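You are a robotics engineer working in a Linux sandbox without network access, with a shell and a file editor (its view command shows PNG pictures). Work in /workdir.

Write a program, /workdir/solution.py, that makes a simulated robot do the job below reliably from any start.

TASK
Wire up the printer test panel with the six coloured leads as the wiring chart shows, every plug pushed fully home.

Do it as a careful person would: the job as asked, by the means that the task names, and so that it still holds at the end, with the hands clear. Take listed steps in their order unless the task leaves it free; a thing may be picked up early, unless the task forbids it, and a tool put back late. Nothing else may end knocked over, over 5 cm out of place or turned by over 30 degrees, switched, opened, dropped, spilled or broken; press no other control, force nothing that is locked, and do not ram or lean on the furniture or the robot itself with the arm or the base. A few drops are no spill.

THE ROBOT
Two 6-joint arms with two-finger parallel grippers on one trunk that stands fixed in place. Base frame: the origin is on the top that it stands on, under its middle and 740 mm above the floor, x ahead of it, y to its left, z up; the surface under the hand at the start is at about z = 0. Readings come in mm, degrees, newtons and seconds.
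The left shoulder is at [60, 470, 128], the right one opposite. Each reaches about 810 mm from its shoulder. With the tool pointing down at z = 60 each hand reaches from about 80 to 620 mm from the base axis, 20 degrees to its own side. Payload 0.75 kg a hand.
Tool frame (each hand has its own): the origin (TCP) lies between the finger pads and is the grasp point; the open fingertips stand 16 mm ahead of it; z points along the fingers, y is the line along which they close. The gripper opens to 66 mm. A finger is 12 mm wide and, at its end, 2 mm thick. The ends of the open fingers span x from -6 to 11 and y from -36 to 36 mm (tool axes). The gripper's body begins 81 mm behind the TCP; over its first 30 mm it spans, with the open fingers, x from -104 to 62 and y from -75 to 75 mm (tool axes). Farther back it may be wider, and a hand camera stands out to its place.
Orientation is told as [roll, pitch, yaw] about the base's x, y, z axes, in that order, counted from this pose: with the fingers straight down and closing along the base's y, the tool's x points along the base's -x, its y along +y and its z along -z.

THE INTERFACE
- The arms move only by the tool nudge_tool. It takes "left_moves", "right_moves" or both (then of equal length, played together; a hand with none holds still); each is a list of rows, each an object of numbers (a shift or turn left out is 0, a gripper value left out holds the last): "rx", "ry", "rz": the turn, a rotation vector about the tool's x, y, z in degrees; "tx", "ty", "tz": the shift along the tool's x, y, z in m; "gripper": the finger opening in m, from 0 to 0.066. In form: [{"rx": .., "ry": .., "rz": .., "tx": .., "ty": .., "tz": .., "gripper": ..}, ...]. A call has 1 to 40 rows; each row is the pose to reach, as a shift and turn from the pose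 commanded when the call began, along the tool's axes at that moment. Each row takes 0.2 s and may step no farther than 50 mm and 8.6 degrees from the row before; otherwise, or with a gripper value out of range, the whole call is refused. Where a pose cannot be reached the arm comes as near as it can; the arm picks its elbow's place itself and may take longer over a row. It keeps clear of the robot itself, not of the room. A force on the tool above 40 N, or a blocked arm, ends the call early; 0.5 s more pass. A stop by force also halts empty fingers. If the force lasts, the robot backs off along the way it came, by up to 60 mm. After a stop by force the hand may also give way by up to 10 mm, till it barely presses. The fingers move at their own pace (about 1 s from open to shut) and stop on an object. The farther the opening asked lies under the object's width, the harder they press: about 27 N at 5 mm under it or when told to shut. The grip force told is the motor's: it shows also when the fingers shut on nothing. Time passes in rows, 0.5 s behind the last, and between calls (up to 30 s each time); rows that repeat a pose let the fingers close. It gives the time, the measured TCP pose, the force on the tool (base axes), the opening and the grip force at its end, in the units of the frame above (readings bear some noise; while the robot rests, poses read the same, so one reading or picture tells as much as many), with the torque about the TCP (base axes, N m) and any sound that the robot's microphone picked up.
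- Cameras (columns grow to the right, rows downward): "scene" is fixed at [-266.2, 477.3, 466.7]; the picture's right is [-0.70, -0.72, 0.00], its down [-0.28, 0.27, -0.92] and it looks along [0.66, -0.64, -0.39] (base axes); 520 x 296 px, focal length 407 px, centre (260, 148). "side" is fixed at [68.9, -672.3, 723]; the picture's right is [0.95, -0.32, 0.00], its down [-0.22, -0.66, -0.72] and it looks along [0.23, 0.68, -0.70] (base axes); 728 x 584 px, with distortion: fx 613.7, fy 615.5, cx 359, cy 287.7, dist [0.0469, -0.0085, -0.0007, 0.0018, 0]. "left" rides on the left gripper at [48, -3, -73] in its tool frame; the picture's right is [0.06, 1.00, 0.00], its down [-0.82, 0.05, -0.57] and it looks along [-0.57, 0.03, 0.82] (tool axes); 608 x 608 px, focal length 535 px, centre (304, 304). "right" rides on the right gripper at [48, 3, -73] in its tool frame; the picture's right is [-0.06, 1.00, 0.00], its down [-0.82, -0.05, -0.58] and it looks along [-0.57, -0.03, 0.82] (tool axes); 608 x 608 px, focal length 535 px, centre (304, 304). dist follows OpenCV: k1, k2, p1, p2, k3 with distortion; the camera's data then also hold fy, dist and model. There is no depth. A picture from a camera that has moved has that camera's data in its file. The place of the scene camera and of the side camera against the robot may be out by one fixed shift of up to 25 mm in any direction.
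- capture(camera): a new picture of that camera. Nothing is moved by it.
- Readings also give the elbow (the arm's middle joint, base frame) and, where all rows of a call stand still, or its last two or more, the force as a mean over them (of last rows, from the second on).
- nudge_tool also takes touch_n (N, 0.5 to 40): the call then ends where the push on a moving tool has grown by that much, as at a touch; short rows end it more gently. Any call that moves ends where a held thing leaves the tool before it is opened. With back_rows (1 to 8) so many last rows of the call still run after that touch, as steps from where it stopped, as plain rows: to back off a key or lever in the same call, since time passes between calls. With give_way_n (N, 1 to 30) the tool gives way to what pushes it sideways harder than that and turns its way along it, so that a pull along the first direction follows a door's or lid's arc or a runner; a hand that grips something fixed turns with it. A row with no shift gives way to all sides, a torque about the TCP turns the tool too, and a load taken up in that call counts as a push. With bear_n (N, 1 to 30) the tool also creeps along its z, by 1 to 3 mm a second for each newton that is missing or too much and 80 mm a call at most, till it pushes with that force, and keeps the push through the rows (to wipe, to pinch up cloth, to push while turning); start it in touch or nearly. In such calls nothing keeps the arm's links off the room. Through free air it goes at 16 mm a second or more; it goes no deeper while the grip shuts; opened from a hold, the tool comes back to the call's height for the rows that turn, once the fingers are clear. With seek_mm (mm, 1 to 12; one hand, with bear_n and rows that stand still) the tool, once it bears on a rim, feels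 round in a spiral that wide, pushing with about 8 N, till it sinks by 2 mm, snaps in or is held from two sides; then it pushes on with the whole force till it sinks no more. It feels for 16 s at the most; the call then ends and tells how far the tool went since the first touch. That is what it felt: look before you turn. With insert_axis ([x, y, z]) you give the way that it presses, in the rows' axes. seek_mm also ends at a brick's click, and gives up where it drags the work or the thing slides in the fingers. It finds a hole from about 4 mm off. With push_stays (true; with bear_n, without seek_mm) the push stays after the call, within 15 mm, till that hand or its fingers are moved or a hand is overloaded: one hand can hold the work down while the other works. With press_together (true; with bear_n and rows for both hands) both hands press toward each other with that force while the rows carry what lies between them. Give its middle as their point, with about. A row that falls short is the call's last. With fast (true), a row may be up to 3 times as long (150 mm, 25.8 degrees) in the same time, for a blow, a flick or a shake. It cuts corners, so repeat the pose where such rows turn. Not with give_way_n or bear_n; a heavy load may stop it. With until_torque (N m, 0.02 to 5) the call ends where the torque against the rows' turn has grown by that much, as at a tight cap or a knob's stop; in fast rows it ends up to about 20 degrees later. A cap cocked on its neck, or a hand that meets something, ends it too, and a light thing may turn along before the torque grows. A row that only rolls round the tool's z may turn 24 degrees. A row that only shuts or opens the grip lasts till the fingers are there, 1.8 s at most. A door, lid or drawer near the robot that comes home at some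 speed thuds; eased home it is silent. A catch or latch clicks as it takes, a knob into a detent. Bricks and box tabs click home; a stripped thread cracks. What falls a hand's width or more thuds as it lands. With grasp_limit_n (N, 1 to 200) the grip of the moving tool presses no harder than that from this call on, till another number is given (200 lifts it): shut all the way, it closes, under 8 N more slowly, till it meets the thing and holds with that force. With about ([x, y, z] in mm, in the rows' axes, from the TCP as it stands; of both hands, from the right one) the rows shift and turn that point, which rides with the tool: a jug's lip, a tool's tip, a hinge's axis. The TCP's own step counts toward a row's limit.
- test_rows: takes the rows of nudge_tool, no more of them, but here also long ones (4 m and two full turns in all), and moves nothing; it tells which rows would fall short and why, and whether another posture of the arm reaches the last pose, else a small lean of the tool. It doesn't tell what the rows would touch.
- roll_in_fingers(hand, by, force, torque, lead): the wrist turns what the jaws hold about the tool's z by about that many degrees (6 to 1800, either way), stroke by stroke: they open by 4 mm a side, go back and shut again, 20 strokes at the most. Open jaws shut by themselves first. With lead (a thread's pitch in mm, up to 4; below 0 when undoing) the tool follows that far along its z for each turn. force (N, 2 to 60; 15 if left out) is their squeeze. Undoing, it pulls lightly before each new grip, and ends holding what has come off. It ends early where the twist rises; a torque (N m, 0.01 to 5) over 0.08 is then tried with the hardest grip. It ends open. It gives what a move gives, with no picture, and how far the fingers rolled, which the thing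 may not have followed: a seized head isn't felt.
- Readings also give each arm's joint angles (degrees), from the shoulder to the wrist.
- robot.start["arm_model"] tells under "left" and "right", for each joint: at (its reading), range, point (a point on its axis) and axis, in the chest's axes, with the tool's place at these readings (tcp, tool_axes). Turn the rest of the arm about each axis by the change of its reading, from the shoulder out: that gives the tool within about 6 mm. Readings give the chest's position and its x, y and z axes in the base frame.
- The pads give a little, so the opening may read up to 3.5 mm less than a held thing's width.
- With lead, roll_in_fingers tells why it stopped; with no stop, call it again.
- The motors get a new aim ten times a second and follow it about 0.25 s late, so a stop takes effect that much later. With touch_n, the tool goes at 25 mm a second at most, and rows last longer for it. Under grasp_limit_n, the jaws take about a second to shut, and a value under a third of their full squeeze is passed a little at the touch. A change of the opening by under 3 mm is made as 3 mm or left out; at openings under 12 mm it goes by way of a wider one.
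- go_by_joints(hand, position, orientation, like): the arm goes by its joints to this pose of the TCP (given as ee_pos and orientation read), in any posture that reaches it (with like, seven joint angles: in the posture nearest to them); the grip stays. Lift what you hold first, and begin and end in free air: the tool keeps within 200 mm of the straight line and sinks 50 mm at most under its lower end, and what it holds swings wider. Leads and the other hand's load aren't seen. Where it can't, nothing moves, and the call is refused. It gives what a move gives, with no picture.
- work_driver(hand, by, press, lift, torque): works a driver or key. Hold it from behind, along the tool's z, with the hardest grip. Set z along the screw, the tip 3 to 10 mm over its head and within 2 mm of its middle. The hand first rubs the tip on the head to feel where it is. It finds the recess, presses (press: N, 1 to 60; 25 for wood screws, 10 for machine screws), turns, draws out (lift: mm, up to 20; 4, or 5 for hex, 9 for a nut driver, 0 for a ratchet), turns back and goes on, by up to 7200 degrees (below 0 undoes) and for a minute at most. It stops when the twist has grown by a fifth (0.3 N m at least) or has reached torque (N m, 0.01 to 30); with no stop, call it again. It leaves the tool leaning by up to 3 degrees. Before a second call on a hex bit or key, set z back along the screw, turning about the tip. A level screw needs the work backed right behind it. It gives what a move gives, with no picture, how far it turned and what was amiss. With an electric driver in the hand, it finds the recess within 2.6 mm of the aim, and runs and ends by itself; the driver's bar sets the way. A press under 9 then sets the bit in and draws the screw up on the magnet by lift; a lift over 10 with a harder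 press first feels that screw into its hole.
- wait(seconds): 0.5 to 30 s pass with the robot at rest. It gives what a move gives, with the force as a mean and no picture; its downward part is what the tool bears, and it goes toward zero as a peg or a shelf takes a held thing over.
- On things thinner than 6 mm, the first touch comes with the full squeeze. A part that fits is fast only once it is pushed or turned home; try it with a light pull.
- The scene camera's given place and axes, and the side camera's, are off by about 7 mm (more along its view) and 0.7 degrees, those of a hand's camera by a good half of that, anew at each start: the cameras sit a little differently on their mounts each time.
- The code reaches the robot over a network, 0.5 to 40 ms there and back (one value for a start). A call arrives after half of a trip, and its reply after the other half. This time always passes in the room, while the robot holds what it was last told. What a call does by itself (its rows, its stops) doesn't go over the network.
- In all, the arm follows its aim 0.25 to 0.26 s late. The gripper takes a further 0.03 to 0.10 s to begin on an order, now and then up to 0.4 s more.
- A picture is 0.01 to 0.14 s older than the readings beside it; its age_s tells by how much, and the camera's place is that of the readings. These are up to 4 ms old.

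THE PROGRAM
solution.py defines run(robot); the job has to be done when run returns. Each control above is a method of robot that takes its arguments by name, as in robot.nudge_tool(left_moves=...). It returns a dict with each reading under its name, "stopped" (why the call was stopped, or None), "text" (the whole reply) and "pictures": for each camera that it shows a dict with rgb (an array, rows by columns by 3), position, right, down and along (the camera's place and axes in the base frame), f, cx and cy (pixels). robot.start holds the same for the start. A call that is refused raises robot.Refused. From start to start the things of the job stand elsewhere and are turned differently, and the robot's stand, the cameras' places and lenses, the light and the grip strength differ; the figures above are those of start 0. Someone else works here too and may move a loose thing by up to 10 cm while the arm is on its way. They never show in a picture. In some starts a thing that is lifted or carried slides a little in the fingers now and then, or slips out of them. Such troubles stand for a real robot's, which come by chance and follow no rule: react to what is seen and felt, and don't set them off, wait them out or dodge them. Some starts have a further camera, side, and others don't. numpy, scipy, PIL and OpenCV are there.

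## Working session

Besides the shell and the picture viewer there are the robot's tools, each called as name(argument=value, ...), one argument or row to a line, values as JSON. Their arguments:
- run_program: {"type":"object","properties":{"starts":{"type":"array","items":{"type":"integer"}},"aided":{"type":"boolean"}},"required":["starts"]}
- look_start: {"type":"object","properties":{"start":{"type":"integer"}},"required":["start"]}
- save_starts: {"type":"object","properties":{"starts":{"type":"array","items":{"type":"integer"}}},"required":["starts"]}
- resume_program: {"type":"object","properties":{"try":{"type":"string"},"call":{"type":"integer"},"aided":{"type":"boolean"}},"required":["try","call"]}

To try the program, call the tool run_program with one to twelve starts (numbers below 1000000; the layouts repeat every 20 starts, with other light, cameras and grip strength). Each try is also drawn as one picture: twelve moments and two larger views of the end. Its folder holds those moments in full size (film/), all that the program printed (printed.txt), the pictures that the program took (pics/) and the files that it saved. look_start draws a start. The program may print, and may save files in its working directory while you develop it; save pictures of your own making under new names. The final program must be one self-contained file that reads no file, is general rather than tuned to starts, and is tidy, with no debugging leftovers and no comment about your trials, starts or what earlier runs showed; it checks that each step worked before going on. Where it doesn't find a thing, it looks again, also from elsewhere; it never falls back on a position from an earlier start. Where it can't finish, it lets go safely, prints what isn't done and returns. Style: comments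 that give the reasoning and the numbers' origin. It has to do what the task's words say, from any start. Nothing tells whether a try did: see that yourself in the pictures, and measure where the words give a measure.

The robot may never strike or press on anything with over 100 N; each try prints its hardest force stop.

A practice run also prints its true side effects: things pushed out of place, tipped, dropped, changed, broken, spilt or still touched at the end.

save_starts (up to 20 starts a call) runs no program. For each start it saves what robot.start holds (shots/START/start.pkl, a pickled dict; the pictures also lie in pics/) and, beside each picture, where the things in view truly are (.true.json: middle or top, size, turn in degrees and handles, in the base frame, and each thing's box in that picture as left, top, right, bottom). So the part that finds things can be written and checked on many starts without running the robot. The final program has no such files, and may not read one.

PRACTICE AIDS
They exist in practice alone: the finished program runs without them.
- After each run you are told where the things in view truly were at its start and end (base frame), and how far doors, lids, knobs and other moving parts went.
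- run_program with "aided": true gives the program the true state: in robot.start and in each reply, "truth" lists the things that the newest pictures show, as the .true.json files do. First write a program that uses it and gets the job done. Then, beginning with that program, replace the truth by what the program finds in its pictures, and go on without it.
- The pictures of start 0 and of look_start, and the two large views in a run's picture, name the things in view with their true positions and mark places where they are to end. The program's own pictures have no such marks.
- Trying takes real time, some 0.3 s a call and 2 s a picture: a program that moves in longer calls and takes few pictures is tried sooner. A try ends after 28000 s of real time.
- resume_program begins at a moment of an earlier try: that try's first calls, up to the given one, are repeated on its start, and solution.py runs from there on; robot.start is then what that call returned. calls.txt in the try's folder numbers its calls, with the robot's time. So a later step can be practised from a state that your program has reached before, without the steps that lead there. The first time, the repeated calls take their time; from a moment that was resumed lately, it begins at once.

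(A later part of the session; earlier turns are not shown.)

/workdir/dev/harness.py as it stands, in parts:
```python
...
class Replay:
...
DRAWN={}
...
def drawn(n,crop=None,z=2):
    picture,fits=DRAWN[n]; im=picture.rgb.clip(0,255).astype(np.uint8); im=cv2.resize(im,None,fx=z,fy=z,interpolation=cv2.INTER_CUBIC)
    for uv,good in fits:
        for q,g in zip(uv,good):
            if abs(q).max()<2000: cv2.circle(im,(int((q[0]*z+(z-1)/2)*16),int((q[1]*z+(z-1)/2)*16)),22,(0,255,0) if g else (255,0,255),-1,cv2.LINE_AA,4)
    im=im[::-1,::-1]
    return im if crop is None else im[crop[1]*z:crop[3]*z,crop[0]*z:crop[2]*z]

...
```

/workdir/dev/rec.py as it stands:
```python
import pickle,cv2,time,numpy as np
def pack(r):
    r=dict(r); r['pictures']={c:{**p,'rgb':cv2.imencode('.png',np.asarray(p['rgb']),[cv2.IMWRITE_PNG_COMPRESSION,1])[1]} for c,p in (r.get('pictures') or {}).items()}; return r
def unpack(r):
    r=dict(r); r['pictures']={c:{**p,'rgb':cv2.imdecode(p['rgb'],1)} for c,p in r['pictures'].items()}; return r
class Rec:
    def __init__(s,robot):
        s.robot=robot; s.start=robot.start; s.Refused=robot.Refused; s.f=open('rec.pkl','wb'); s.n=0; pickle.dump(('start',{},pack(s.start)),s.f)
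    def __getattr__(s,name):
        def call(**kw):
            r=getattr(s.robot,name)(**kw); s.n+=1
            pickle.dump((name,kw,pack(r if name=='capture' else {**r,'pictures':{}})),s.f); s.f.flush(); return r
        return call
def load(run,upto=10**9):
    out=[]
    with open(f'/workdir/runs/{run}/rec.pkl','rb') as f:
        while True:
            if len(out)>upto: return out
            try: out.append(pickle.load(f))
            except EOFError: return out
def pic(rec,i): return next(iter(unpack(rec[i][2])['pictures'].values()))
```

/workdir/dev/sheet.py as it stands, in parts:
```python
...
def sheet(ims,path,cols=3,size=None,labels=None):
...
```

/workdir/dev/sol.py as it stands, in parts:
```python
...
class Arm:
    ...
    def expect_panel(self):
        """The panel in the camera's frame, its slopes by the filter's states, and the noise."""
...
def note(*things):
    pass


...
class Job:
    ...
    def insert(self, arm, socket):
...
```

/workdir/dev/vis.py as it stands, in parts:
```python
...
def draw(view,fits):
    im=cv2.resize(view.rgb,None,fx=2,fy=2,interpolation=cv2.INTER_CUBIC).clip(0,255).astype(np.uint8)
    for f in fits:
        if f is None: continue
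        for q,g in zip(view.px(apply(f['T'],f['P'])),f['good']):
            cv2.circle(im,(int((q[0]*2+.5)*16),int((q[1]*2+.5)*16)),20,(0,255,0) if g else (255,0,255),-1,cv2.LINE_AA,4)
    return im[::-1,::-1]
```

```bash
cd /workdir; sed -n 331,604p src/d_job.py; cat dev/harness.py dev/wrapper.py dev/faults.py dev/draw.py dev/pics.py dev/sum.sh dev/aims.py
```

```text
            raise Setback(f"the {arm.lead.colour} plug is not well in the fingers")
        arm.held = arm.mount @ fit.pose
        picture.hide_body(fit.pose, np.r_[BODY, nose_corners(arm.lead)])
        return picture

    def release(self, arm):
        arm.relax()
        arm.grip(24)
        arm.lead = None
        arm.move(pose(-3, 0, 15) @ arm.tool(), pose(-10, 0, 40) @ arm.tool(), step=12)

    def carry(self, arm, goal):
        """Lifts the plug over the others and takes it to above the goal. A long way leads round
        by the front of the mat, so that the lead's other end is not dragged under a cord."""
        start = arm.tool() @ arm.held
        arm.move(pose(-6, 0, max(0, 45 - start[2, 3])) @ arm.tool(), step=15)
        self.inspect(arm)
        stops = [pose(z=48 - goal[2, 3]) @ goal]
        if abs(goal[1, 3] - start[1, 3]) > 180 and self.missing(arm.lead) == 2:
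            stops[:0] = [pose(-160, between(start, goal, share)[1, 3], 50, yaw=angles(goal)[2])
                         for share in (0.25, 0.85)]
        arm.move(*[stop @ inv(arm.held) for stop in stops], step=20)

    def lay(self, arm, tool):
        """Lowers the held plug from above till the tool has this pose, and lets go."""
        arm.move(pose(z=40) @ tool, pose(z=8) @ tool, step=12)
        arm.move(pose(z=0.5) @ tool, step=4)
        self.loose[arm.lead].append(tool @ arm.held)
        self.release(arm)

    def ferry(self, hand, socket, plug, entry):
        """Lays the plug out straight, at a bare place where the socket's hand can take it."""
        arm, pusher = hand.arm, self.choose_hand(PUSHING_HOLDS, plugged(socket))
        if not pusher:
            raise Setback("the socket is out of reach")
        # A hand that faces the other way stops 30 degrees short, to turn back the way it came.
        heading = pose(z=5, yaw=30 * np.sign(angles(plug)[2]) * (hand.hold[0, 0] > 0))
        near = self.within_reach(arm, -150, socket.y, pose(z=45) @ heading @ hand.hold)
        place = self.view_mat(arm, *near).clear_place(near, lambda place: min(
            self.ease(either, place @ heading) for either in (hand, pusher)) > SPARE_REACH + 10) @ heading
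        note("FERRY", show(place))
        self.take(hand, self.leads[socket.row], plug, entry)
        self.carry(arm, place)
        self.inspect(arm)
        self.lay(arm, place @ inv(arm.held))

    def fetch(self, socket):
        """Takes the socket's plug in a hand that can also push it in, and gives that arm. A plug
        that stands on edge, or that no such hand reaches, is first put right."""
        lead = self.leads[socket.row]
        for side in (1, -1, 1, -1):
            view, plug = self.find_plug(socket)
            entry = self.choose_entry(view, plug)
            pusher = self.choose_hand(PUSHING_HOLDS, squared(plug), plugged(socket))
            hand = pusher or self.choose_hand(HOLDS, squared(plug))
            if not hand:
                break
            self.engage(hand.arm)
            if on_edge(plug):
                self.topple(hand, lead, plug, side)
            elif pusher:
                self.take(hand, lead, plug, entry)
                return hand.arm
            else:
                self.ferry(hand, socket, plug, entry)
        raise Setback(f"the {lead.colour} plug cannot be brought to its socket")

    # Pushing a plug in

    def brace(self, arm, socket):
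        """The free hand holds the panel down and back, since a firm push would slide it. Its view
        also makes sure of the panel: from close by, one socket looks like the next."""
        fingers = pose(roll=-15 * arm.sign) @ DOWN @ FINGERTIPS
        # The grippers are 150 wide, so 185 apart they are clear of each other.
        near = self.within_reach(arm, -110, socket.y + 215 * arm.sign, fingers)
        place = self.view_mat(arm, *near).clear_place(near, lambda place: (
            (place[1, 3] - socket.y) * arm.sign > 185 and arm.spare_reach(place @ fingers) > SPARE_REACH))
        arm.move(pose(z=35) @ place @ fingers, opening=0)
        arm.move(place @ fingers, step=8, force=(0, 0, -6))
        note("BRACE", show(place)[:2], show(arm.tool() @ inv(fingers))[:3], arm.reading("ft_force"))
        arm.move(arm.tool(), force=(-8, 0, -20))
        note("  brace", show(arm.tool() @ inv(fingers))[:3], arm.reading("ft_force"))

    def line_up(self, arm, socket, depth, rise):
        """Holds the plug before the socket and looks. What it gives turns a pose in the panel's
        frame into the one to ask of the arm, whose model is still a little off."""
        arm.move(pose(z=rise) @ plugged(socket, depth) @ inv(arm.held), step=7)
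        panel = self.must_sight(arm, self.inspect(arm))
        fix = arm.tool() @ arm.mount @ panel
        note("LINE", self.tip(arm, socket, fix).round(1), "fix", show(fix @ mouth(socket)) - show(mouth(socket)))
        return fix

    def tip(self, arm, socket, fix):
        """Where the held plug's tip is against the socket's mouth, by the joints' readings."""
        return apply(inv(fix @ mouth(socket)) @ arm.tool() @ arm.held, (TIP, 0, 0))

    def enter(self, arm, socket, fix):
        """Brings the nose into the slot; close up, the plug hides it, so readings lead from here."""
        hold = inv(arm.held)
        for depth in (-8, -4, -2, -1.5, -1):
            arm.move(fix @ plugged(socket, depth) @ hold, step=2)
            tip = self.tip(arm, socket, fix)
            note("  near", tip.round(1))
            if depth > -5 and np.abs(tip[1:]).max() < 0.7:
                break
        # The chamfer forgives 1.3 mm. A nose that meets the face is slid over it under a light push.
        lead_by = np.zeros(3)
        for force in (0, 3, 4, 4):
            arm.move(fix @ pose(*lead_by) @ plugged(socket, 3) @ hold, step=1.5, force=(force, 0, 0))
            self.inspect(arm, nose=False)
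            tip = self.tip(arm, socket, fix)
            note("  touch", tip.round(1), arm.reading("ft_force"))
            if tip[0] > 0.8 and np.abs(tip[1:]).max() < 1.0 or tip[0] > 2.5:
                break
            lead_by[1:] -= np.clip(tip[1:], -1.5, 1.5)
        return fix @ plugged(socket, 0) @ hold

    def push_home(self, arm, socket, fix, line):
        """Pushes harder step by step till the plug has snapped in, then once more and firmly. The
        tool keeps to the line through the given pose, however the plug turns in the fingers."""
        depth = self.tip(arm, socket, fix)[0]
        for force in (7, 12, 17, 21, 25, 29, 33):
            snapped = depth > SNAP
            ahead = arm.tool()[0, 3] - line[0, 3] + np.clip(NOSE - depth, 0, 1.5)
            arm.move(pose(ahead) @ line, step=2, force=(force, 0, 0))
            self.inspect(arm, nose=False)
            felt = norm(arm.reading("ft_force"))
            depth = self.tip(arm, socket, fix)[0] - felt / 25  # the links bend by 1 mm at 25 N
            note("  push", force, round(depth, 1), self.tip(arm, socket, fix).round(1), arm.reading("ft_force"), self.rig.other(arm).reading("ft_force"), show(self.rig.other(arm).tool())[:3])
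            if depth > 2.5:
                self.filled.add(socket)
                arm.origin = arm.tool()
            if snapped and force > 20:
                break
            if felt > 34 or felt > 17 and depth < 0.7:  # the robot stops at 40; or it is on the face
                break
        self.rig.doubt_panel(1, 0.1)

    def insert(self, arm, socket):
        arm.bound_for = socket
        self.carry(arm, plugged(socket, -32))
        self.brace(self.rig.other(arm), socket)
        self.line_up(arm, socket, -25, 12)
        for lift in (0, 0.8, -0.8):  # height is what the camera gauges least well
            fix = self.line_up(arm, socket, -14, 0) @ pose(z=lift)
            self.push_home(arm, socket, fix, self.enter(arm, socket, fix))
            if socket in self.filled:
                self.release(arm)
                return
            arm.relax()
        raise Setback("the plug does not enter")

    def push_again(self, hand, socket, plug):
        arm = hand.arm
        self.brace(self.rig.other(arm), socket)
        self.take(hand, self.leads[socket.row], plug, Entry(0, 24))
        self.push_home(arm, socket, arm.tool() @ arm.held @ inv(plug), arm.tool())
        self.release(arm)

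    def gauge(self, hand, socket):
        """How deep the plug sits in the socket, as seen from just above it with the fingers open."""
        arm, lead = hand.arm, self.leads[socket.row]
        self.engage(arm)
        arm.move(pose(-15, 0, 50) @ plugged(socket) @ hand.hold, opening=66)
        picture = arm.look()
        panel = self.must_sight(arm, picture)
        fit = max((fit_plug(picture, lead, panel @ plugged(socket, depth), spread((2, 0.3, 0.2), 1), 2.5,
                            nose=False) for depth in (NOSE, 3)), key=merit)
        depth = apply(inv(panel) @ fit.pose, (TIP, 0, 0))[0]
        slot = picture.sample(picture.rgb, picture.project(panel @ mouth(socket), grid((0,), (-2, 0, 2), (0,))))
        note("SEATED", socket.name, round(depth, 1), fit.count, round(fit.share, 2), slot.max().round())
        if fit.share > 0.45:
            return depth
        if slot.max() < 60:  # an empty slot is nearly black
            self.filled.discard(socket)
            self.loose[lead].append(plugged(socket, -30))
        raise Setback(f"the {lead.colour} plug is not seen in it")

    def wire(self, socket):
        """Sees to it that the socket's plug is in it and fully home."""
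        self.home.discard(socket)
        arms = self.rig.arms
        if socket not in self.filled:
            arms = [arm for arm in arms if arm.lead] or [self.fetch(socket)]
            self.insert(arms[0], socket)
        arm = max(arms, key=lambda arm: arm.spare_reach(plugged(socket) @ HOLDS[0]))
        hand = Hand(arm, HOLDS[int(arm.spare_reach(plugged(socket) @ HOLDS[0]) < SPARE_REACH)])
        for _ in range(3):
            depth = self.gauge(hand, socket)
            if depth > HOME:
                self.home.add(socket)
                return
            self.push_again(hand, socket, plugged(socket, depth))
        raise Setback("the plug does not go home")

    # Setbacks

    def clear_hands(self):
        """Lifts the hands off the work. A plug that is in its socket or on the mat is left there."""
        for arm in self.rig.arms:
            if arm.lead and (arm.reading("grip_width") < 6 or distance(arm.tool(), arm.origin) < 10):
                self.loose[arm.lead].append(arm.tool() @ arm.held)
                self.release(arm)
            elif arm.tool()[2, 3] < 70:
                back = pose(-15 if arm.lead else 0) @ arm.tool()
                arm.move(back, pose(z=75 - back[2, 3]) @ back, step=10)
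            arm.regain_aim()

    def find_panel_again(self):
        arms = [arm for arm in self.rig.arms if not arm.lead]
        for arm in arms:
            self.park(arm)
            if self.sight(arm, arm.look(), 0.85) is not None:
                return
        self.rig.doubt_panel(80, 8)
        for y, arm in itertools.product((None, 130, 280), arms):
            if y:
                self.parked.discard(arm)
                arm.move(self.lookout(arm, -60, y * arm.sign))
            fit = self.search(arm)
            if fit:
                arm.learn(fit)
                note("MOVED", show(self.rig.panel))
                break
        self.parked.clear()
        for arm in arms:
            self.park(arm)

    def recover(self):
        """Gets the hands clear and finds the panel again, in case it was moved. A plug on its way
        into a socket stays in the hand every other time; else it is put back, for a fresh grip."""
        self.clear_hands()
        if self.leads:
            self.find_panel_again()
        for arm in self.rig.arms:
            if arm.lead and not (self.retries % 2 and arm.bound_for and self.ease(
                    Hand(arm, inv(arm.held)), plugged(arm.bound_for)) > SPARE_REACH / 2):
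                nearer = self.within_reach(arm, 0, 0, arm.origin, SPARE_REACH / 2)
                self.lay(arm, pose(*nearer) @ arm.origin)
        self.upset = False

    def attempt(self, name, step, *arguments):
        """Tries a step up to five times, and tells whether it worked."""
        for self.retries in range(5):
            try:
                if self.upset:
                    self.recover()
                step(*arguments)
                return True
            except Setback as setback:
                print(f"{name}: {setback}")
                note("SETBACK", name, setback)
                self.upset = True
        return False

    def do(self):
        for arm in self.rig.arms:
            self.attempt(f"{arm.side} camera", self.find_mount, arm)
        if self.attempt("panel", self.calibrate) and self.attempt("chart", self.read_leads):
            # One cord may tug at another, so the last round has to be one that only looks.
            for sockets in [ORDER] + 3 * [sorted(SOCKETS, key=lambda socket: socket.y)]:
                self.handled = False
                if not all([self.attempt(socket.name, self.wire, socket) for socket in sockets]):
                    self.attempt("panel", self.calibrate)
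                elif not self.handled:
                    break
        for arm in self.rig.arms:
            self.attempt(f"{arm.side} hand", self.park, arm)
        undone = [socket.name for socket in SOCKETS if socket not in self.home]
        print("Not done: " + ", ".join(undone) if undone else "All twelve plugs are home.")


def run(robot):
    Job(robot).do()
import sys,pickle,numpy as np,traceback
from rec import *
import sol
np.set_printoptions(precision=2,suppress=True,linewidth=220)
def attach(robot,setbacks=7,calls=1000):
    r=Rec(robot); f=open('log.txt','w'); open('sol.py','w').write(open(sol.__file__).read())
    count=[0]
    def note(*a):
        print(r.n,*a,file=f,flush=True); count[0]+=str(a[0])=='SETBACK'
        if count[0]>setbacks or r.n>calls: raise Done()
    sol.note=note; return r
class Done(BaseException): pass
class Replay:
    class Refused(Exception): pass
    def __init__(s,run,upto=None):
        s.rec=load(run,upto or 10**9); s.start=unpack(s.rec[0][2]); s.n=0; s.upto=upto or len(s.rec)-1
    def __getattr__(s,name):
        def call(**kw):
            if s.n>=s.upto: raise Done()
            s.n+=1; nm,k,r=s.rec[s.n]
            if nm!=name: print('DIVERGED at',s.n,nm,name); raise Done()
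            return unpack(r)
        return call

DRAWN={}
def spy(robot):
    """Records every outline fit, by call number, for drawing."""
    real=sol.fit_outline
    def fit(picture,outline,prior,cov,reach):
        f=real(picture,outline,prior,cov,reach); P,N,W=outline(f.pose); uv=picture.project(f.pose,P); k=picture.inside(uv) if len(P) else np.zeros(0,bool)
        good=np.zeros(len(P),bool)
        if k.any(): off,g=picture.edges(uv[k],N[k],W[k],2.5); good[k]=(abs(off)<1.2)&(g>3)
        DRAWN.setdefault(robot.n,[picture,[]])[1].append((uv,good)); return f
    sol.fit_outline=fit
def drawn(n,crop=None,z=2):
    picture,fits=DRAWN[n]; im=picture.rgb.clip(0,255).astype(np.uint8); im=cv2.resize(im,None,fx=z,fy=z,interpolation=cv2.INTER_CUBIC)
    for uv,good in fits:
        for q,g in zip(uv,good):
            if abs(q).max()<2000: cv2.circle(im,(int((q[0]*z+(z-1)/2)*16),int((q[1]*z+(z-1)/2)*16)),22,(0,255,0) if g else (255,0,255),-1,cv2.LINE_AA,4)
    im=im[::-1,::-1]
    return im if crop is None else im[crop[1]*z:crop[3]*z,crop[0]*z:crop[2]*z]

def rebuild(robot,run,n):
    """The job's state after call n of an earlier try, joined to the live robot."""
    rp=Replay(run,n); job=sol.Job(rp)
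    try: job.do()
    except Done: pass
    aim={a.side:sol.pose(*rp.start[a.side+'_ee_pos'],*rp.start[a.side+'_orientation'])@sol.DOWN for a in job.rig.arms}
    for name,kw,r in rp.rec[1:n+1]:
        for s in aim:
            if s+'_moves' in kw:
                w=kw[s+'_moves'][-1]; aim[s]=aim[s]@sol.twist(np.r_[[1000*w.get(k,0) for k in('tx','ty','tz')],np.radians([w.get(k,0) for k in('rx','ry','rz')])])
            if r['stopped']: aim[s]=sol.pose(*r[s+'_ee_pos'],*r[s+'_orientation'])@sol.DOWN
        if name=='go_by_joints': aim[kw['hand']]=sol.pose(*kw['position'],*kw['orientation'])@sol.DOWN
    for a in job.rig.arms: a.aim=aim[a.side]
    job.rig.robot=robot; job.rig.reply=robot.start
    return job
import sys; sys.path.insert(0,'/workdir/dev')
import harness, sol
def run(robot):
    try: sol.run(harness.attach(robot))
    except harness.Done: print('CUT OFF by the harness')
import sys,os; sys.path.insert(0,'/workdir/dev')
import harness, sol, numpy as np
from sol import *
def run(robot):
    rng=np.random.default_rng(int(os.getcwd().split('start')[-1]))
    r=harness.attach(robot,setbacks=22,calls=1500); hit=set()
    fetch,push=Job.fetch,Job.push_home
    def drop(arm): arm.grip(30); arm.grip(0)
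    def bad_fetch(self,socket):
        arm=fetch(self,socket)
        if socket in hit or rng.random()>0.5: return arm
        hit.add(socket); kind=rng.choice(['lift','way','socket','edge','turn'])
        sol.note('FAULT',socket.name,kind); here=arm.tool()@arm.held; H=inv(arm.held)
        if kind=='lift': arm.move(pose(z=40)@arm.tool(),step=15); drop(arm)
        if kind=='way':
            arm.move(pose(z=40)@arm.tool(),step=15); arm.move(between(pose(z=40)@here,pose(-70,socket.y,48),rng.uniform(.3,.8))@pose(pitch=rng.uniform(-10,10))@H,step=20); drop(arm)
        if kind=='socket':
            self.carry(arm,plugged(socket,-32)); arm.move(pose(z=rng.uniform(0,15))@plugged(socket,-rng.uniform(12,25))@H,step=7); drop(arm)
        if kind=='edge':
            up=pose(min(-100,here[0,3]),here[1,3],75); arm.move(pose(z=50)@arm.tool(),up@H,step=15)
            arm.move(up@pose(z=-18,roll=-arm.sign*80)@H,step=10); drop(arm); arm.move(pose(z=20)@arm.tool(),pose(z=20)@up@H)
        if kind=='turn':
            to=pose(-160,here[1,3],5,yaw=arm.sign*100)
            if self.ease(Hand(arm,H),to)>10:
                self.carry(arm,to); arm.move(pose(z=8)@to@H,step=10); arm.relax(); arm.grip(24); arm.move(pose(z=45)@to@H,opening=24); arm.grip(0)
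                arm.move(pose(z=60)@pose(*to[:3,3])@H)
        return arm
    def weak_push(self,arm,socket,fix,line):
        if (socket,1) not in hit and rng.random()<0.15:
            hit.add((socket,1)); sol.note('FAULT',socket.name,'weak')
            arm.move(pose(3)@line,step=2,force=(5,0,0)); self.filled.add(socket); arm.origin=arm.tool(); return
        push(self,arm,socket,fix,line)
    Job.fetch,Job.push_home=bad_fetch,weak_push
    try: sol.run(r)
    except harness.Done: print('CUT OFF by the harness')
# draw.py run calls crop cols : replays the dev program on a recording and draws the fits
import sys; sys.path.insert(0,'/workdir/dev')
import harness,sol; from harness import *; from sheet import sheet
run=sys.argv[1]; ids=[int(x) for x in sys.argv[2].split(',')]; crop=tuple(map(int,sys.argv[3].split(','))) if len(sys.argv)>3 and sys.argv[3]!='-' else None
rp=Replay(run,max(ids)+1); spy(rp)
sol.note=lambda *a: print(rp.n,*a) if rp.n in ids else None
try: sol.run(rp)
except Done: pass
ids=[i for i in ids if i in DRAWN]; ims=[drawn(i,crop,3) for i in ids]
cols=int(sys.argv[4]) if len(sys.argv)>4 else min(4,len(ids)); w=min(ims[0].shape[1],1800//cols)
sheet(ims,'/workdir/tmp/a.png',cols,(w,w*ims[0].shape[0]//ims[0].shape[1]),ids)
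import sys,re; sys.path.insert(0,'/workdir/dev')
from rec import *; from sheet import *
run=sys.argv[1]; r=load(run); what=sys.argv[2]; cols=int(sys.argv[3]) if len(sys.argv)>3 else 4; size=int(sys.argv[4]) if len(sys.argv)>4 else 400
caps=[i for i,x in enumerate(r) if x[0]=='capture']
if re.fullmatch(r'\d+-\d+',what): a,b=map(int,what.split('-')); ids=[i for i in caps if a<=i<=b]
elif re.fullmatch(r'[\d,]+',what): ids=[max(c for c in caps if c<=int(x)) for x in what.split(',')]
else: ids=sorted({max(c for c in caps if c<=int(l.split()[0])) for l in open(f'/workdir/runs/{run}/log.txt') if re.search(what,l)})
print(ids); sheet([pic(r,i)['rgb'][::-1,::-1] for i in ids],'/workdir/tmp/a.png',cols,size,ids)
cd /workdir/runs; for r in $1*; do echo "== $r $(tail -1 $r/log.txt | cut -d' ' -f1)"; grep -E "SETBACK|MOVED|FERRY|TOPPLE|FAULT" $r/log.txt | cut -c1-${2:-110}; grep SEATED $r/log.txt | awk '{printf "%s ", $(NF-3)}'; echo; done
# aims.py run first last : commanded against measured poses
import sys; sys.path.insert(0,'/workdir/dev')
import sol,pickle,numpy as np; from sol import *; from rec import load
np.set_printoptions(precision=1,suppress=True,linewidth=220)
def rp(r,s): return pose(*r[s+'_ee_pos'],*r[s+'_orientation'])@DOWN
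a,b=int(sys.argv[2]),int(sys.argv[3])
for i,(name,kw,r) in enumerate(load(sys.argv[1],b)):
    if i==0: aim={s:rp(r,s) for s in('left','right')}; ch={s:Chain(r['arm_model'][s],np.array(r['chest position'])) for s in aim}; continue
    if name=='go_by_joints':
        aim[kw['hand']]=pose(*kw['position'],*kw['orientation'])@DOWN
        if i>=a: print(i,'GO',kw['hand'],np.array(kw['position']),np.array(r[kw['hand']+'_ee_pos']),r['stopped'],r['text'].split('\n')[-1][:150])
    if name!='nudge_tool': continue
    for s in aim:
        if s+'_moves' in kw:
            w=kw[s+'_moves'][-1]; aim[s]=aim[s]@twist(np.r_[[1000*w.get(k,0) for k in('tx','ty','tz')],np.radians([w.get(k,0) for k in('rx','ry','rz')])])
            m=rp(r,s); q=np.radians(r[s+'_joint angles'])[JOINTS]; dq=np.degrees(ch[s].inverse(aim[s],q)[0]-q)
            extra=[l for l in r['text'].split('\n') if not l.startswith(('left_','right_','time','chest','stops so'))and 'joints allow' not in l]
            if i>=a: print(i,s[0],len(kw[s+'_moves']),m[:3,3],'off',aim[s][:3,3]-m[:3,3],'q',np.degrees(q),'dq',dq,'F',np.array(r[s+'_ft_force']),extra)
    if r['stopped']: aim={s:rp(r,s) for s in aim}
```

```bash
cd /workdir; grep -nE "SEATED" runs/017_start3/log.txt | head -60; python3 dev/pics.py 017_start3 335,361,741,1100,1130 3 600
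```

```text
69:92 SEATED control box Y 7.3 80 1.0 114.0
96:125 SEATED device Y 2.0 83 1.0 185.0
115:151 SEATED device Y 7.5 77 1.0 137.0
168:218 SEATED control box X 7.3 78 1.0 149.0
218:280 SEATED control box Z 7.3 79 1.0 189.0
260:335 SEATED device X 5.5 78 1.0 192.0
279:361 SEATED device X 5.5 78 1.0 180.0
298:387 SEATED device X 5.5 78 1.0 175.0
319:416 SEATED device X 5.5 78 1.0 176.0
338:442 SEATED device X 5.5 78 1.0 195.0
350:461 SEATED device X 5.5 78 1.0 185.0
377:496 SEATED device X 5.5 78 1.0 187.0
398:524 SEATED device X 5.6 80 1.0 189.0
423:556 SEATED device X 5.5 78 1.0 188.0
448:589 SEATED device X 5.5 78 1.0 188.0
467:615 SEATED device X 5.5 80 1.0 193.0
492:647 SEATED device X 5.5 78 1.0 176.0
546:715 SEATED device Z 5.9 71 0.91 160.0
565:741 SEATED device Z 5.9 78 1.0 165.0
584:767 SEATED device Z 7.8 76 1.0 165.0
625:814 SEATED control box FAN 7.2 73 0.91 197.0
655:849 SEATED device FAN 2.8 66 0.82 191.0
674:875 SEATED device FAN 7.3 39 0.49 211.0
718:926 SEATED control box STOP 7.2 78 1.0 175.0
772:991 SEATED control box E 7.4 78 1.0 181.0
810:1034 SEATED device STOP 7.0 78 1.0 210.0
852:1083 SEATED device E 7.5 59 0.78 197.0
866:1100 SEATED device STOP 5.1 76 0.94 187.0
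885:1126 SEATED device STOP 7.2 73 0.94 198.0
887:1128 SEATED device FAN 7.1 42 0.53 235.0
889:1130 SEATED device E 5.7 69 0.86 230.0
908:1156 SEATED device E 5.6 66 0.81 210.0
927:1182 SEATED device E 5.7 59 0.73 217.0
948:1210 SEATED device E 5.6 62 0.78 220.0
967:1236 SEATED device E 5.6 58 0.72 210.0
986:1262 SEATED device E 5.5 60 0.72 210.0
1007:1290 SEATED device E 5.5 61 0.75 216.0
1026:1316 SEATED device E 5.5 60 0.74 213.0
1038:1335 SEATED device E 5.5 60 0.75 199.0
1065:1369 SEATED device E 5.4 62 0.77 209.0
1084:1395 SEATED device E 5.6 61 0.76 208.0
1103:1421 SEATED device E 5.4 55 0.68 212.0
1124:1449 SEATED device E 5.6 64 0.77 226.0
1143:1475 SEATED device E 5.6 60 0.74 211.0
[335, 361, 741, 1100, 1130]
```

View /workdir/tmp/a.png

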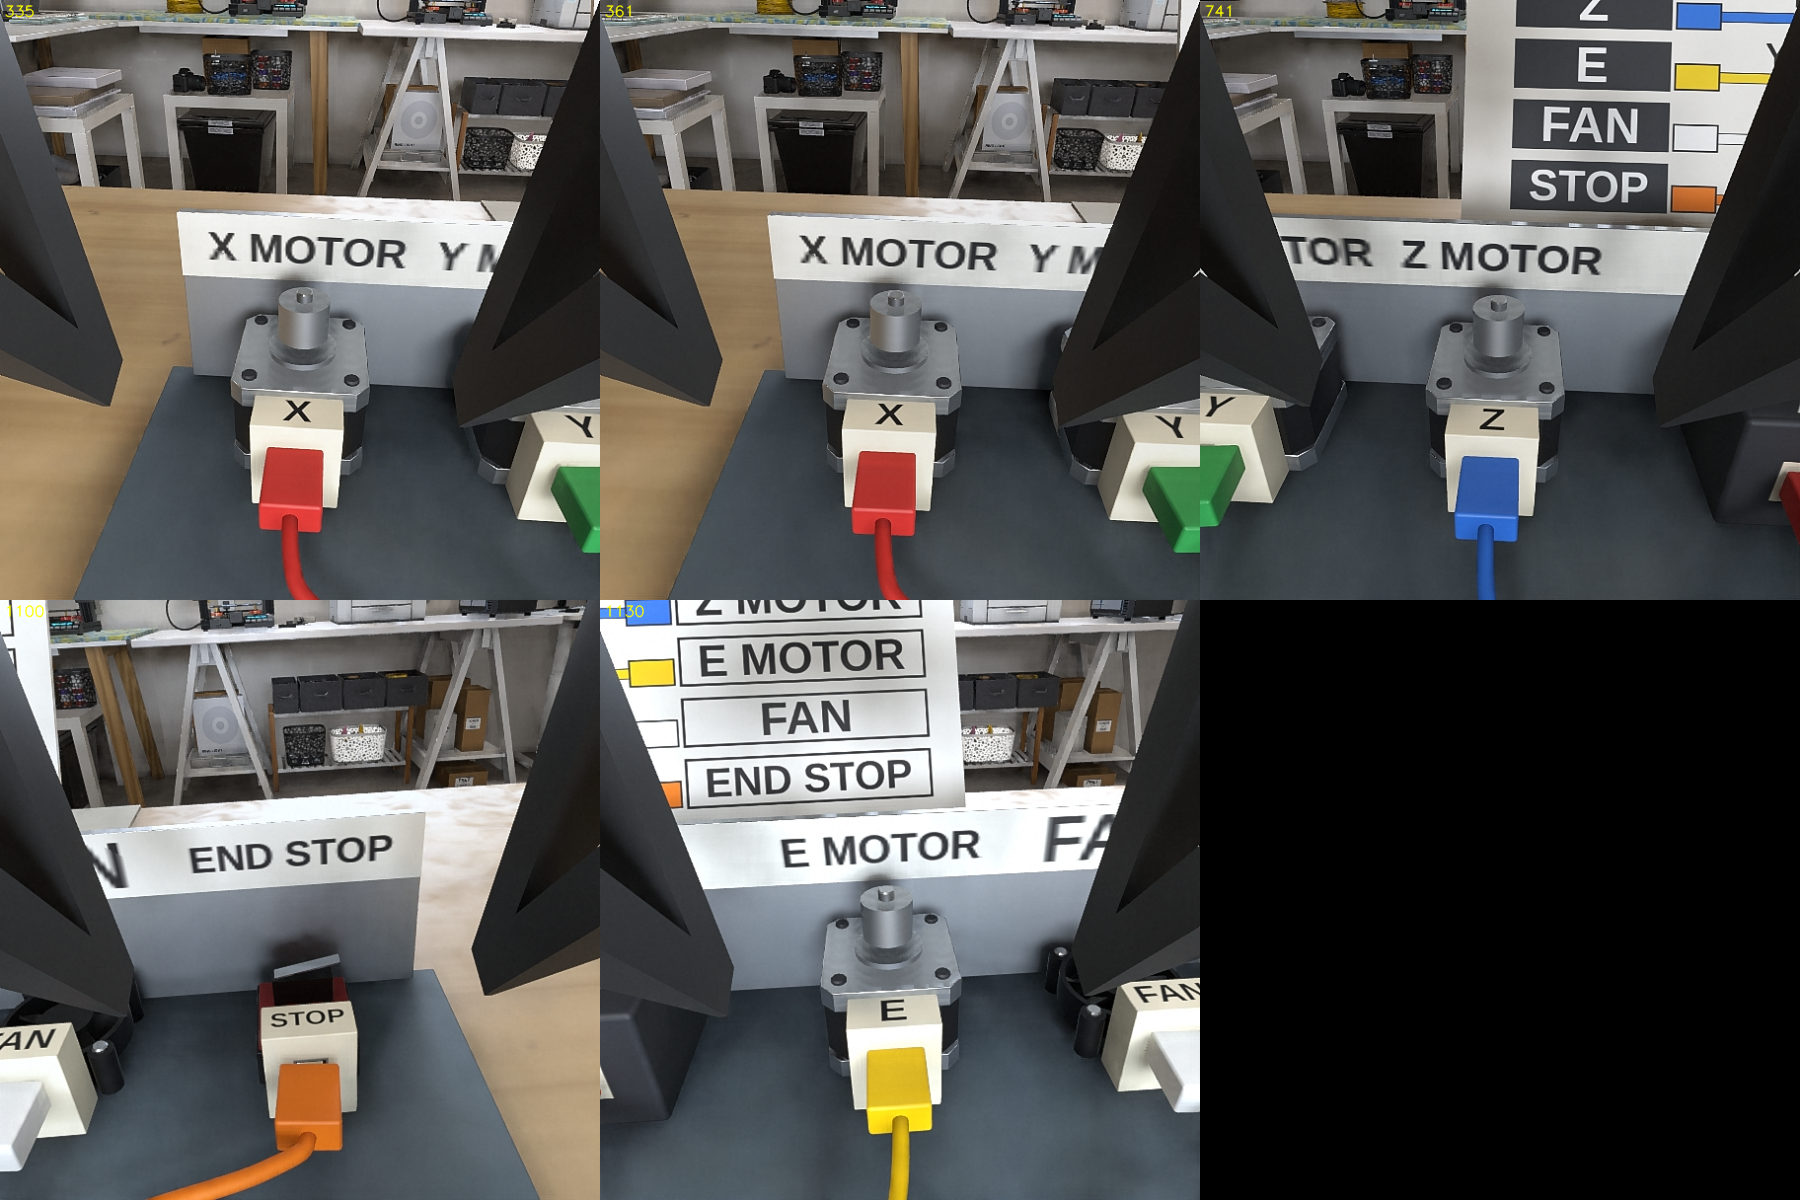

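```bash
cd /workdir; ls runs/017_start3 runs/017_start3/film | head -40; ls runs/017_start3/pics | head -5; ls runs/017_start3/pics | wc -l; cat runs/017_start3/printed.txt | tail -30
```

```text
runs/017_start3:
calls.txt
film
film.png
log.txt
pics
printed.txt
rec.pkl
sol.py
solution.py

runs/017_start3/film:
00_0s.png
01_53s.png
02_100s.png
03_161s.png
04_253s.png
05_394s.png
06_605s.png
07_746s.png
08_921s.png
09_1133s.png
10_1396s.png
11_1673s.png
000_left.json
000_left.png
000_right.json
000_right.png
000_scene.json
1054
Chart: X red, Y green, Z blue, E yellow, FAN white, STOP orange
control box Y: the green plug is not well in the fingers
control box X: the red plug is not well in the fingers
control box Z: the blue plug is not well in the fingers
device X: the panel is not seen where it was
device X: the plug does not go home
device X: the plug does not go home
device X: the plug does not go home
device X: the plug does not go home
control box E: the yellow plug is not well in the fingers
device E: the plug does not go home
device E: the plug does not go home
device E: the plug does not go home
device E: the plug does not go home
CUT OFF by the harness
```

```bash
cd /workdir; sed -n 235,300p runs/017_start3/log.txt | cut -c1-200
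```

```text
301 SETBACK device X the panel is not seen where it was
305   sight right 232 0.99 surprise 1.1
307   held [ 0.5  0.1 -1.2 -0.2  0.5  0.2] 100 0.87 14.7
310   sight right 216 0.99 surprise 0.6
312 BRACE [-132.  100.] [-132.2   97.8    1.1] [-1.  -2.3  8.9]
313   brace [-132.4   98.6    1.3] [ 9.2 -0.1 20.8]
315   held [ 0.6  0.1 -1.3 -0.3 -0.4  0.2] 101 0.86 14.7
315   sight left 104 0.98 surprise 0.7
315 LINE [-25.1   0.3  10.5] fix [-0.1  0.1 -0.1 -0.1  0.3 -0.1]
317   held [ 0.5  0.1 -1.2 -0.3  0.6  0.3] 98 0.85 14.7
317   sight left 112 0.98 surprise 1.2
317 LINE [-14.9  -0.8  -0.3] fix [ 0.1 -0.2  0.  -0.2  0.4 -0.2]
318   near [-7.8 -0.3  1. ]
319   near [-3.9  0.1 -0.1]
321   held [ 0.5  0.2 -1.2 -0.2  0.3  0.3] 85 0.87 14.7
321   touch [ 1.5 -0.6  0. ] [-6.5  2.7  3.6]
323   held [ 0.5  0.1 -1.2 -0.2  0.2  0.3] 85 0.87 14.7
323   push 7 1.4 [ 1.9 -0.3  0.1] [-12.2   2.5   3.7] [ 9.4 -1.7 20.4] [-129.    94.6   16.8]
325   held [ 0.5  0.1 -1.2 -0.4  0.   0.2] 84 0.86 14.7
325   push 12 3.4 [4.  0.4 0.1] [-14.9   0.4   2.8] [ 8.4 -0.8 20.6] [-129.    94.6   16.8]
327   held [ 0.6  0.1 -1.3 -0.3  0.2  0.2] 87 0.89 14.7
327   push 17 6.6 [7.1 0.6 0.1] [-13.1  -1.8  -0.3] [ 9.7  0.2 21. ] [-129.    94.6   16.8]
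329   held [ 0.6  0.1 -1.3 -0.2  0.1  0.1] 88 0.9 14.7
329   push 21 6.5 [ 7.5  0.7 -0. ] [-24.3   1.3   6. ] [ 8.8 -1.3 20. ] [-129.1   94.6   16.8]
335   sight left 157 0.92 surprise 3.8
335 SEATED device X 5.5 78 1.0 192.0
337   sight right 216 0.99 surprise 0.5
339 BRACE [-134.  102.] [-132.7   99.2    1.1] [-0.8 -3.1 12.5]
340   brace [-133.1   99.6    1.2] [ 7.3  1.3 15.9]
342   sight left 173 0.94 surprise 3.4
342   close 65 [-10.6 335.4  18.4   0.1   0.9   0.6] 66 0.81 tool [-31.3   0.7  65.6]
344   sight left 75 0.8 surprise 2.6
344   close 13 [-10.5 335.2  19.4   0.    0.5   0.6] 96 0.83 tool [-0.  -0.8 11.8]
345   down [ 0.7  1.3 -1.4  0.2 -0.1  0.4]
347   held [-0.5  0.1  1.4 -0.5  0.5 -0.5] 95 0.81 14.7
349   held [-0.5  0.1  1.5 -0.6  0.4 -0.5] 91 0.92 14.7
349   push 7 5.1 [5.5 0.  0. ] [-10.    1.5   2.9] [ 7.   0.  17.4] [-129.9   95.4   16.5]
351   held [-0.5  0.1  1.4 -0.6  0.3 -0.5] 92 0.93 14.7
351   push 12 4.8 [ 5.5 -0.   0. ] [-17.1   1.5   2.3] [ 7.6  0.9 17.1] [-129.9   95.4   16.5]
353   held [-0.5  0.1  1.4 -0.6  0.1 -0.6] 94 0.95 14.7
353   push 17 4.7 [5.6 0.  0. ] [-23.    3.7   4.4] [ 7.8 -0.8 17.2] [-129.9   95.4   16.5]
355   held [-0.3  0.1  1.3 -0.6 -0.2 -0.7] 95 0.97 14.7
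355   push 21 4.8 [5.8 0.1 0. ] [-23.8   3.1   4. ] [ 7.8  0.9 17.7] [-129.9   95.4   16.5]
361   sight left 159 0.94 surprise 3.2
361 SEATED device X 5.5 78 1.0 180.0
363   sight right 212 0.98 surprise 0.8
365 BRACE [-134.  102.] [-133.2   98.8    1.1] [-0.8 -2.2 14.2]
366   brace [-133.3   99.3    1.2] [ 8.   0.6 18.9]
368   sight left 172 0.95 surprise 2.8
368   close 65 [-11.  335.4  18.   -0.8   0.7   0.8] 66 0.81 tool [-32.3   0.7  66. ]
370   sight left 66 0.8 surprise 2.3
370   close 13 [-10.7 335.3  18.9  -0.3   0.3   1. ] 95 0.83 tool [-0.6 -0.5 11.5]
371   down [ 0.  -0.4  0.5  0.  -0.1 -0. ]
373   held [ 0.2  0.1  0.  -0.6 -0.  -0.1] 92 0.79 14.7
375   held [ 0.1  0.1  0.1 -0.7  0.1 -0.1] 90 0.92 14.7
375   push 7 4.8 [ 5.4 -0.   0. ] [-12.6   3.8   5.6] [ 7.8  1.  19. ] [-130.1   94.8   16.5]
377   held [ 0.1  0.1  0.1 -0.8  0.1 -0.2] 89 0.91 14.7
377   push 12 4.6 [ 5.4 -0.   0. ] [-18.6   2.2   6.5] [ 8.1  0.6 18.6] [-130.1   94.8   16.5]
379   held [ 0.   0.   0.1 -0.8  0.1 -0.5] 89 0.92 14.7
379   push 17 4.5 [ 5.4 -0.1  0.2] [-22.4   2.3   5. ] [ 7.6  1.  19.8] [-130.1   94.8   16.5]
381   held [-0.   0.   0.1 -0.9  0.1 -0.5] 90 0.93 14.7
381   push 21 4.3 [ 5.4 -0.1  0.2] [-26.3   2.4   7.3] [ 8.1  0.3 19.7] [-130.1   94.8   16.5]
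387   sight left 152 0.88 surprise 2.7
387 SEATED device X 5.5 78 1.0 175.0
389   sight right 213 0.99 surprise 1.0
391 BRACE [-134.  102.] [-132.3   99.2    1.4] [ 0.1 -2.8 13.5]
```

```bash
cd /workdir; diff runs/017_start3/sol.py dev/sol.py && echo same; cat dev/rec.py dev/dump_sights.py dev/sheet.py
cat >> dev/harness.py <<'EOF'

def play(run,upto=None,note=None,prepare=None):
    """Replays a recording through the try's own solution.py (faults included)."""
    import os,importlib.util
    global attach
    rp=Replay(run,upto); here=os.getcwd(); d='/tmp/replay_start'+run.split('start')[-1]; os.makedirs(d,exist_ok=True); os.chdir(d)
    sol.note=(lambda *a: note(rp.n,*a)) if note else (lambda *a: None)
    attach=lambda robot,**k: robot
    if prepare: prepare(rp)
    spec=importlib.util.spec_from_file_location('try_solution',f'/workdir/runs/{run}/solution.py'); m=importlib.util.module_from_spec(spec); spec.loader.exec_module(m)
    try: m.run(rp)
    except Done: pass
    os.chdir(here); return rp
EOF
cat > dev/draw.py <<'EOF'
# draw.py run calls crop cols : replays the dev program on a recording and draws the fits
import sys; sys.path.insert(0,'/workdir/dev')
import harness,sol; from harness import *; from sheet import sheet
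run=sys.argv[1]; ids=[int(x) for x in sys.argv[2].split(',')]; crop=tuple(map(int,sys.argv[3].split(','))) if len(sys.argv)>3 and sys.argv[3]!='-' else None
harness.play(run,max(ids)+1,lambda n,*a: print(n,*a) if n in ids else None,spy)
ids=[i for i in ids if i in DRAWN]; ims=[drawn(i,crop,3) for i in ids]
cols=int(sys.argv[4]) if len(sys.argv)>4 else min(4,len(ids)); w=min(ims[0].shape[1],1800//cols)
sheet(ims,'/workdir/tmp/a.png',cols,(w,w*ims[0].shape[0]//ims[0].shape[1]),ids)
EOF
time python3 dev/draw.py 017_start3 151,335 200,360,608,580 1
```

```text
same
import pickle,cv2,time,numpy as np
def pack(r):
    r=dict(r); r['pictures']={c:{**p,'rgb':cv2.imencode('.png',np.asarray(p['rgb']),[cv2.IMWRITE_PNG_COMPRESSION,1])[1]} for c,p in (r.get('pictures') or {}).items()}; return r
def unpack(r):
    r=dict(r); r['pictures']={c:{**p,'rgb':cv2.imdecode(p['rgb'],1)} for c,p in r['pictures'].items()}; return r
class Rec:
    def __init__(s,robot):
        s.robot=robot; s.start=robot.start; s.Refused=robot.Refused; s.f=open('rec.pkl','wb'); s.n=0; pickle.dump(('start',{},pack(s.start)),s.f)
    def __getattr__(s,name):
        def call(**kw):
            r=getattr(s.robot,name)(**kw); s.n+=1
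            pickle.dump((name,kw,pack(r if name=='capture' else {**r,'pictures':{}})),s.f); s.f.flush(); return r
        return call
def load(run,upto=10**9):
    out=[]
    with open(f'/workdir/runs/{run}/rec.pkl','rb') as f:
        while True:
            if len(out)>upto: return out
            try: out.append(pickle.load(f))
            except EOFError: return out
def pic(rec,i): return next(iter(unpack(rec[i][2])['pictures'].values()))
# dump_sights.py run : every sight() of a run, with its prior, for offline tests
import sys,pickle,importlib.util; sys.path.insert(0,'/workdir/dev')
import harness, numpy as np
run=sys.argv[1]
spec=importlib.util.spec_from_file_location('old',f'/workdir/runs/{run}/sol.py'); old=importlib.util.module_from_spec(spec); spec.loader.exec_module(old)
rp=harness.Replay(run); out=[]; real=old.Job.sight
def sight(self,arm,picture,share=0.6):
    e,s,n=arm.expect_panel(); cov=2*(s@self.rig.cov@s.T+n)
    out.append(dict(n=rp.n,prior=e,cov=cov,free=np.packbits(picture.free),filled=[x.name for x in self.filled],caller=sys._getframe(1).f_code.co_name if sys._getframe(1).f_code.co_name!='must_sight' else sys._getframe(2).f_code.co_name,png=next(iter(rp.rec[rp.n][2]['pictures'].values()))))
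    return real(self,arm,picture,share)
old.Job.sight=sight
try: old.run(rp)
except harness.Done: pass
pickle.dump(out,open(f'/workdir/tmp/sights_{run}.pkl','wb')); print(len(out))
import pickle,cv2,numpy as np,sys
def sheet(ims,path,cols=3,size=None,labels=None):
    out=[]
    for i,im in enumerate(ims):
        im=np.ascontiguousarray(im)
        if size: im=cv2.resize(im,size if isinstance(size,tuple) else (size,size),interpolation=cv2.INTER_AREA if im.shape[1]>(size[0] if isinstance(size,tuple) else size) else cv2.INTER_CUBIC)
        if labels: cv2.putText(im,str(labels[i]),(4,16),cv2.FONT_HERSHEY_SIMPLEX,0.5,(255,255,0),1,cv2.LINE_AA)
        out.append(im)
    while len(out)%cols: out.append(np.zeros_like(out[0]))
    cv2.imwrite(path,np.vstack([np.hstack(out[i:i+cols]) for i in range(0,len(out),cols)])[:,:,::-1])
Chart: X red, Y green, Z blue, E yellow, FAN white, STOP orange
control box Y: the green plug is not well in the fingers
151   sight left 316 0.98 surprise 0.9
151 SEATED device Y 7.5 77 1.0 137.0
control box X: the red plug is not well in the fingers
control box Z: the blue plug is not well in the fingers
device X: the panel is not seen where it was
335   sight left 157 0.92 surprise 3.8
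335 SEATED device X 5.5 78 1.0 192.0
CUT OFF by the harness
real	0m19.376s
user	0m17.146s
sys	0m0.834s
```

View /workdir/tmp/a.png

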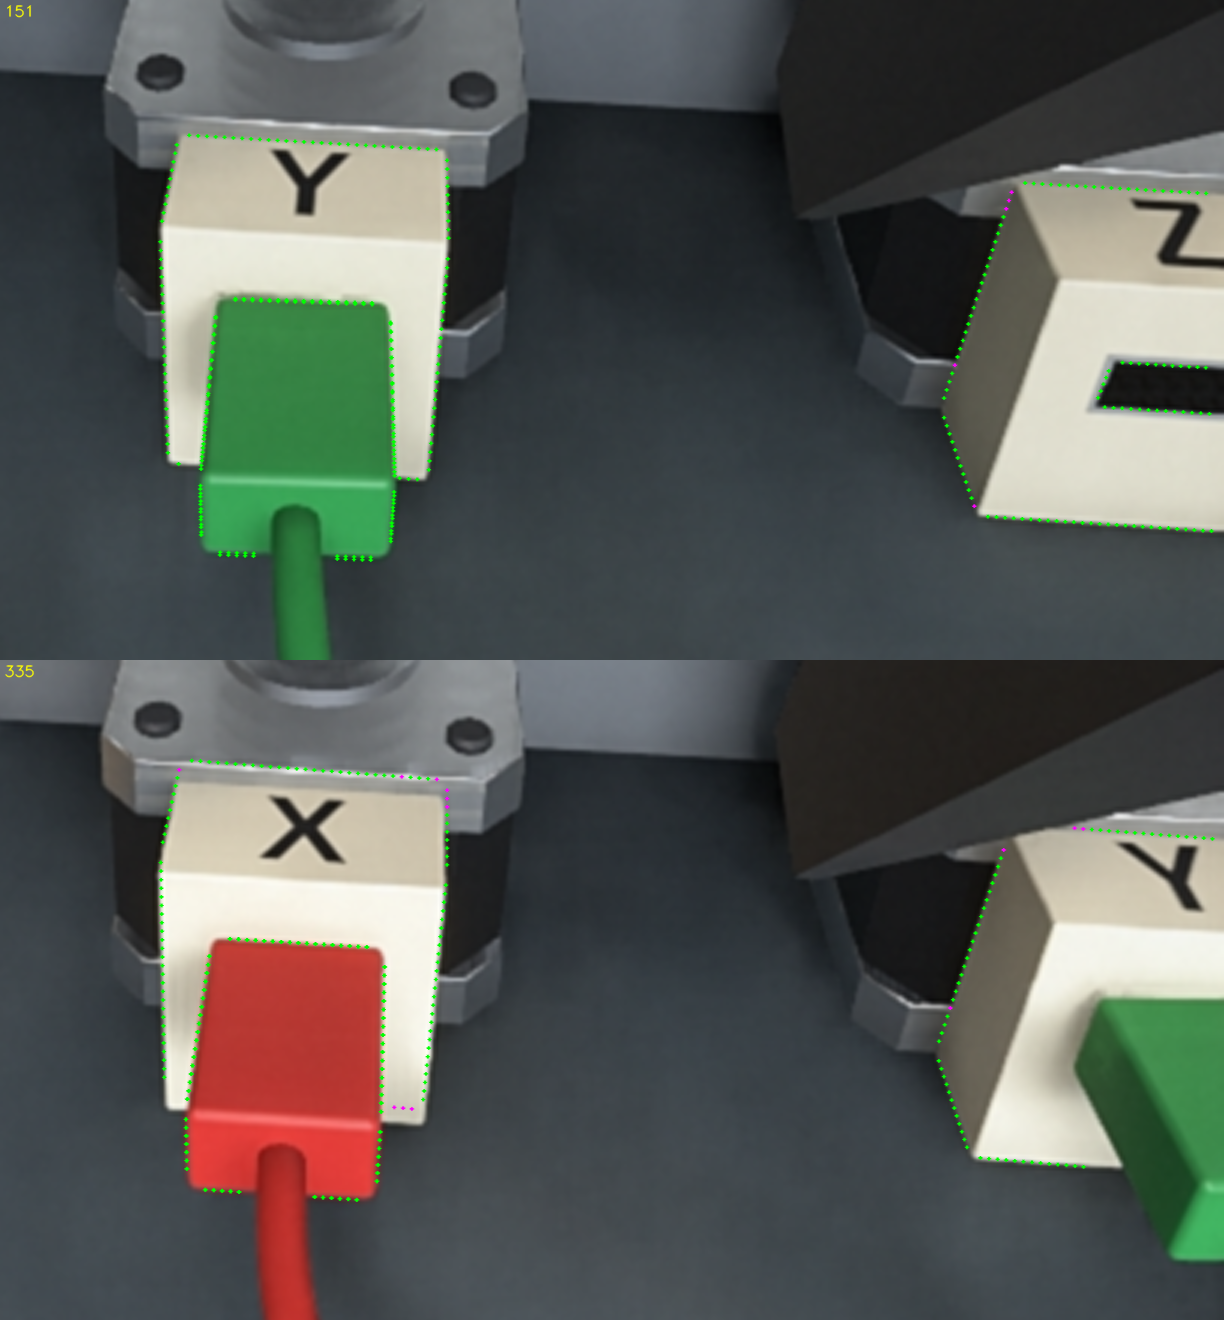

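```bash
cd /workdir; ls runs; ls -la tmp/sights*; cat > dev/dump_sights.py <<'EOF'
# dump_sights.py run : every sight() of a run, with its prior, for offline tests
import sys,pickle; run=sys.argv[1]; sys.path[:0]=[f'/workdir/runs/{run}','/workdir/dev']
import sol, harness, numpy as np
assert run in sol.__file__
out=[]; real=sol.Job.sight; box=[]
def sight(self,arm,picture,*a):
    rp=box[0]; e,s,n=arm.expect_panel(); cov=2*(s@self.rig.cov@s.T+n); f=sys._getframe(1)
    if f.f_code.co_name=='must_sight': f=f.f_back
    sock=f.f_locals.get('socket')
    out.append(dict(n=rp.n,prior=e,cov=cov,free=np.packbits(picture.free),filled=[x.name for x in self.filled],caller=f.f_code.co_name,socket=sock.name if sock else None,png=next(iter(rp.rec[rp.n][2]['pictures'].values()))))
    return real(self,arm,picture,*a)
sol.Job.sight=sight
import io,contextlib
with contextlib.redirect_stdout(io.StringIO()): rp=harness.play(run,None,None,box.append)
pickle.dump(out,open(f'/workdir/tmp/sights_{run}.pkl','wb')); print(run,len(out),rp.n,len(rp.rec))
EOF
(for r in 017_start3 017_start12 017_start14; do OMP_NUM_THREADS=1 python3 dev/dump_sights.py $r; done) & (for r in 017_start16 017_start9 $(cd runs; ls -d 015_*); do OMP_NUM_THREADS=1 python3 dev/dump_sights.py $r; done); wait
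```

```text
014_start0
014_start5
015_start11
015_start16
015_start5
015_start7
016_start1
016_start10
016_start12
016_start13
016_start14
016_start15
016_start16
016_start2
016_start3
016_start6
016_start8
016_start9
017_start12
017_start14
017_start16
017_start3
017_start9
-rw-r--r-- 1 agent agent 51205149 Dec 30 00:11 tmp/sights_013_start4.pkl
-rw-r--r-- 1 agent agent 54233472 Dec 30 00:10 tmp/sights_014_start0.pkl
-rw-r--r-- 1 agent agent 54975006 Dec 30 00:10 tmp/sights_014_start5.pkl
-rw-r--r-- 1 agent agent  1813262 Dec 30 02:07 tmp/sights_017_start12.pkl
-rw-r--r-- 1 agent agent  5542165 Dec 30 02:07 tmp/sights_017_start16.pkl
-rw-r--r-- 1 agent agent  1542436 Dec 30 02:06 tmp/sights_017_start3.pkl
-rw-r--r-- 1 agent agent 19235190 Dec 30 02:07 tmp/sights_017_start9.pkl
017_start16 200 1144 1145
017_start3 243 1501 1502
017_start9 132 717 718
017_start12 163 932 933
015_start11 102 569 570
015_start16 0 90 91
017_start14 37 289 290
015_start5 102 566 567
015_start7 102 574 575
```

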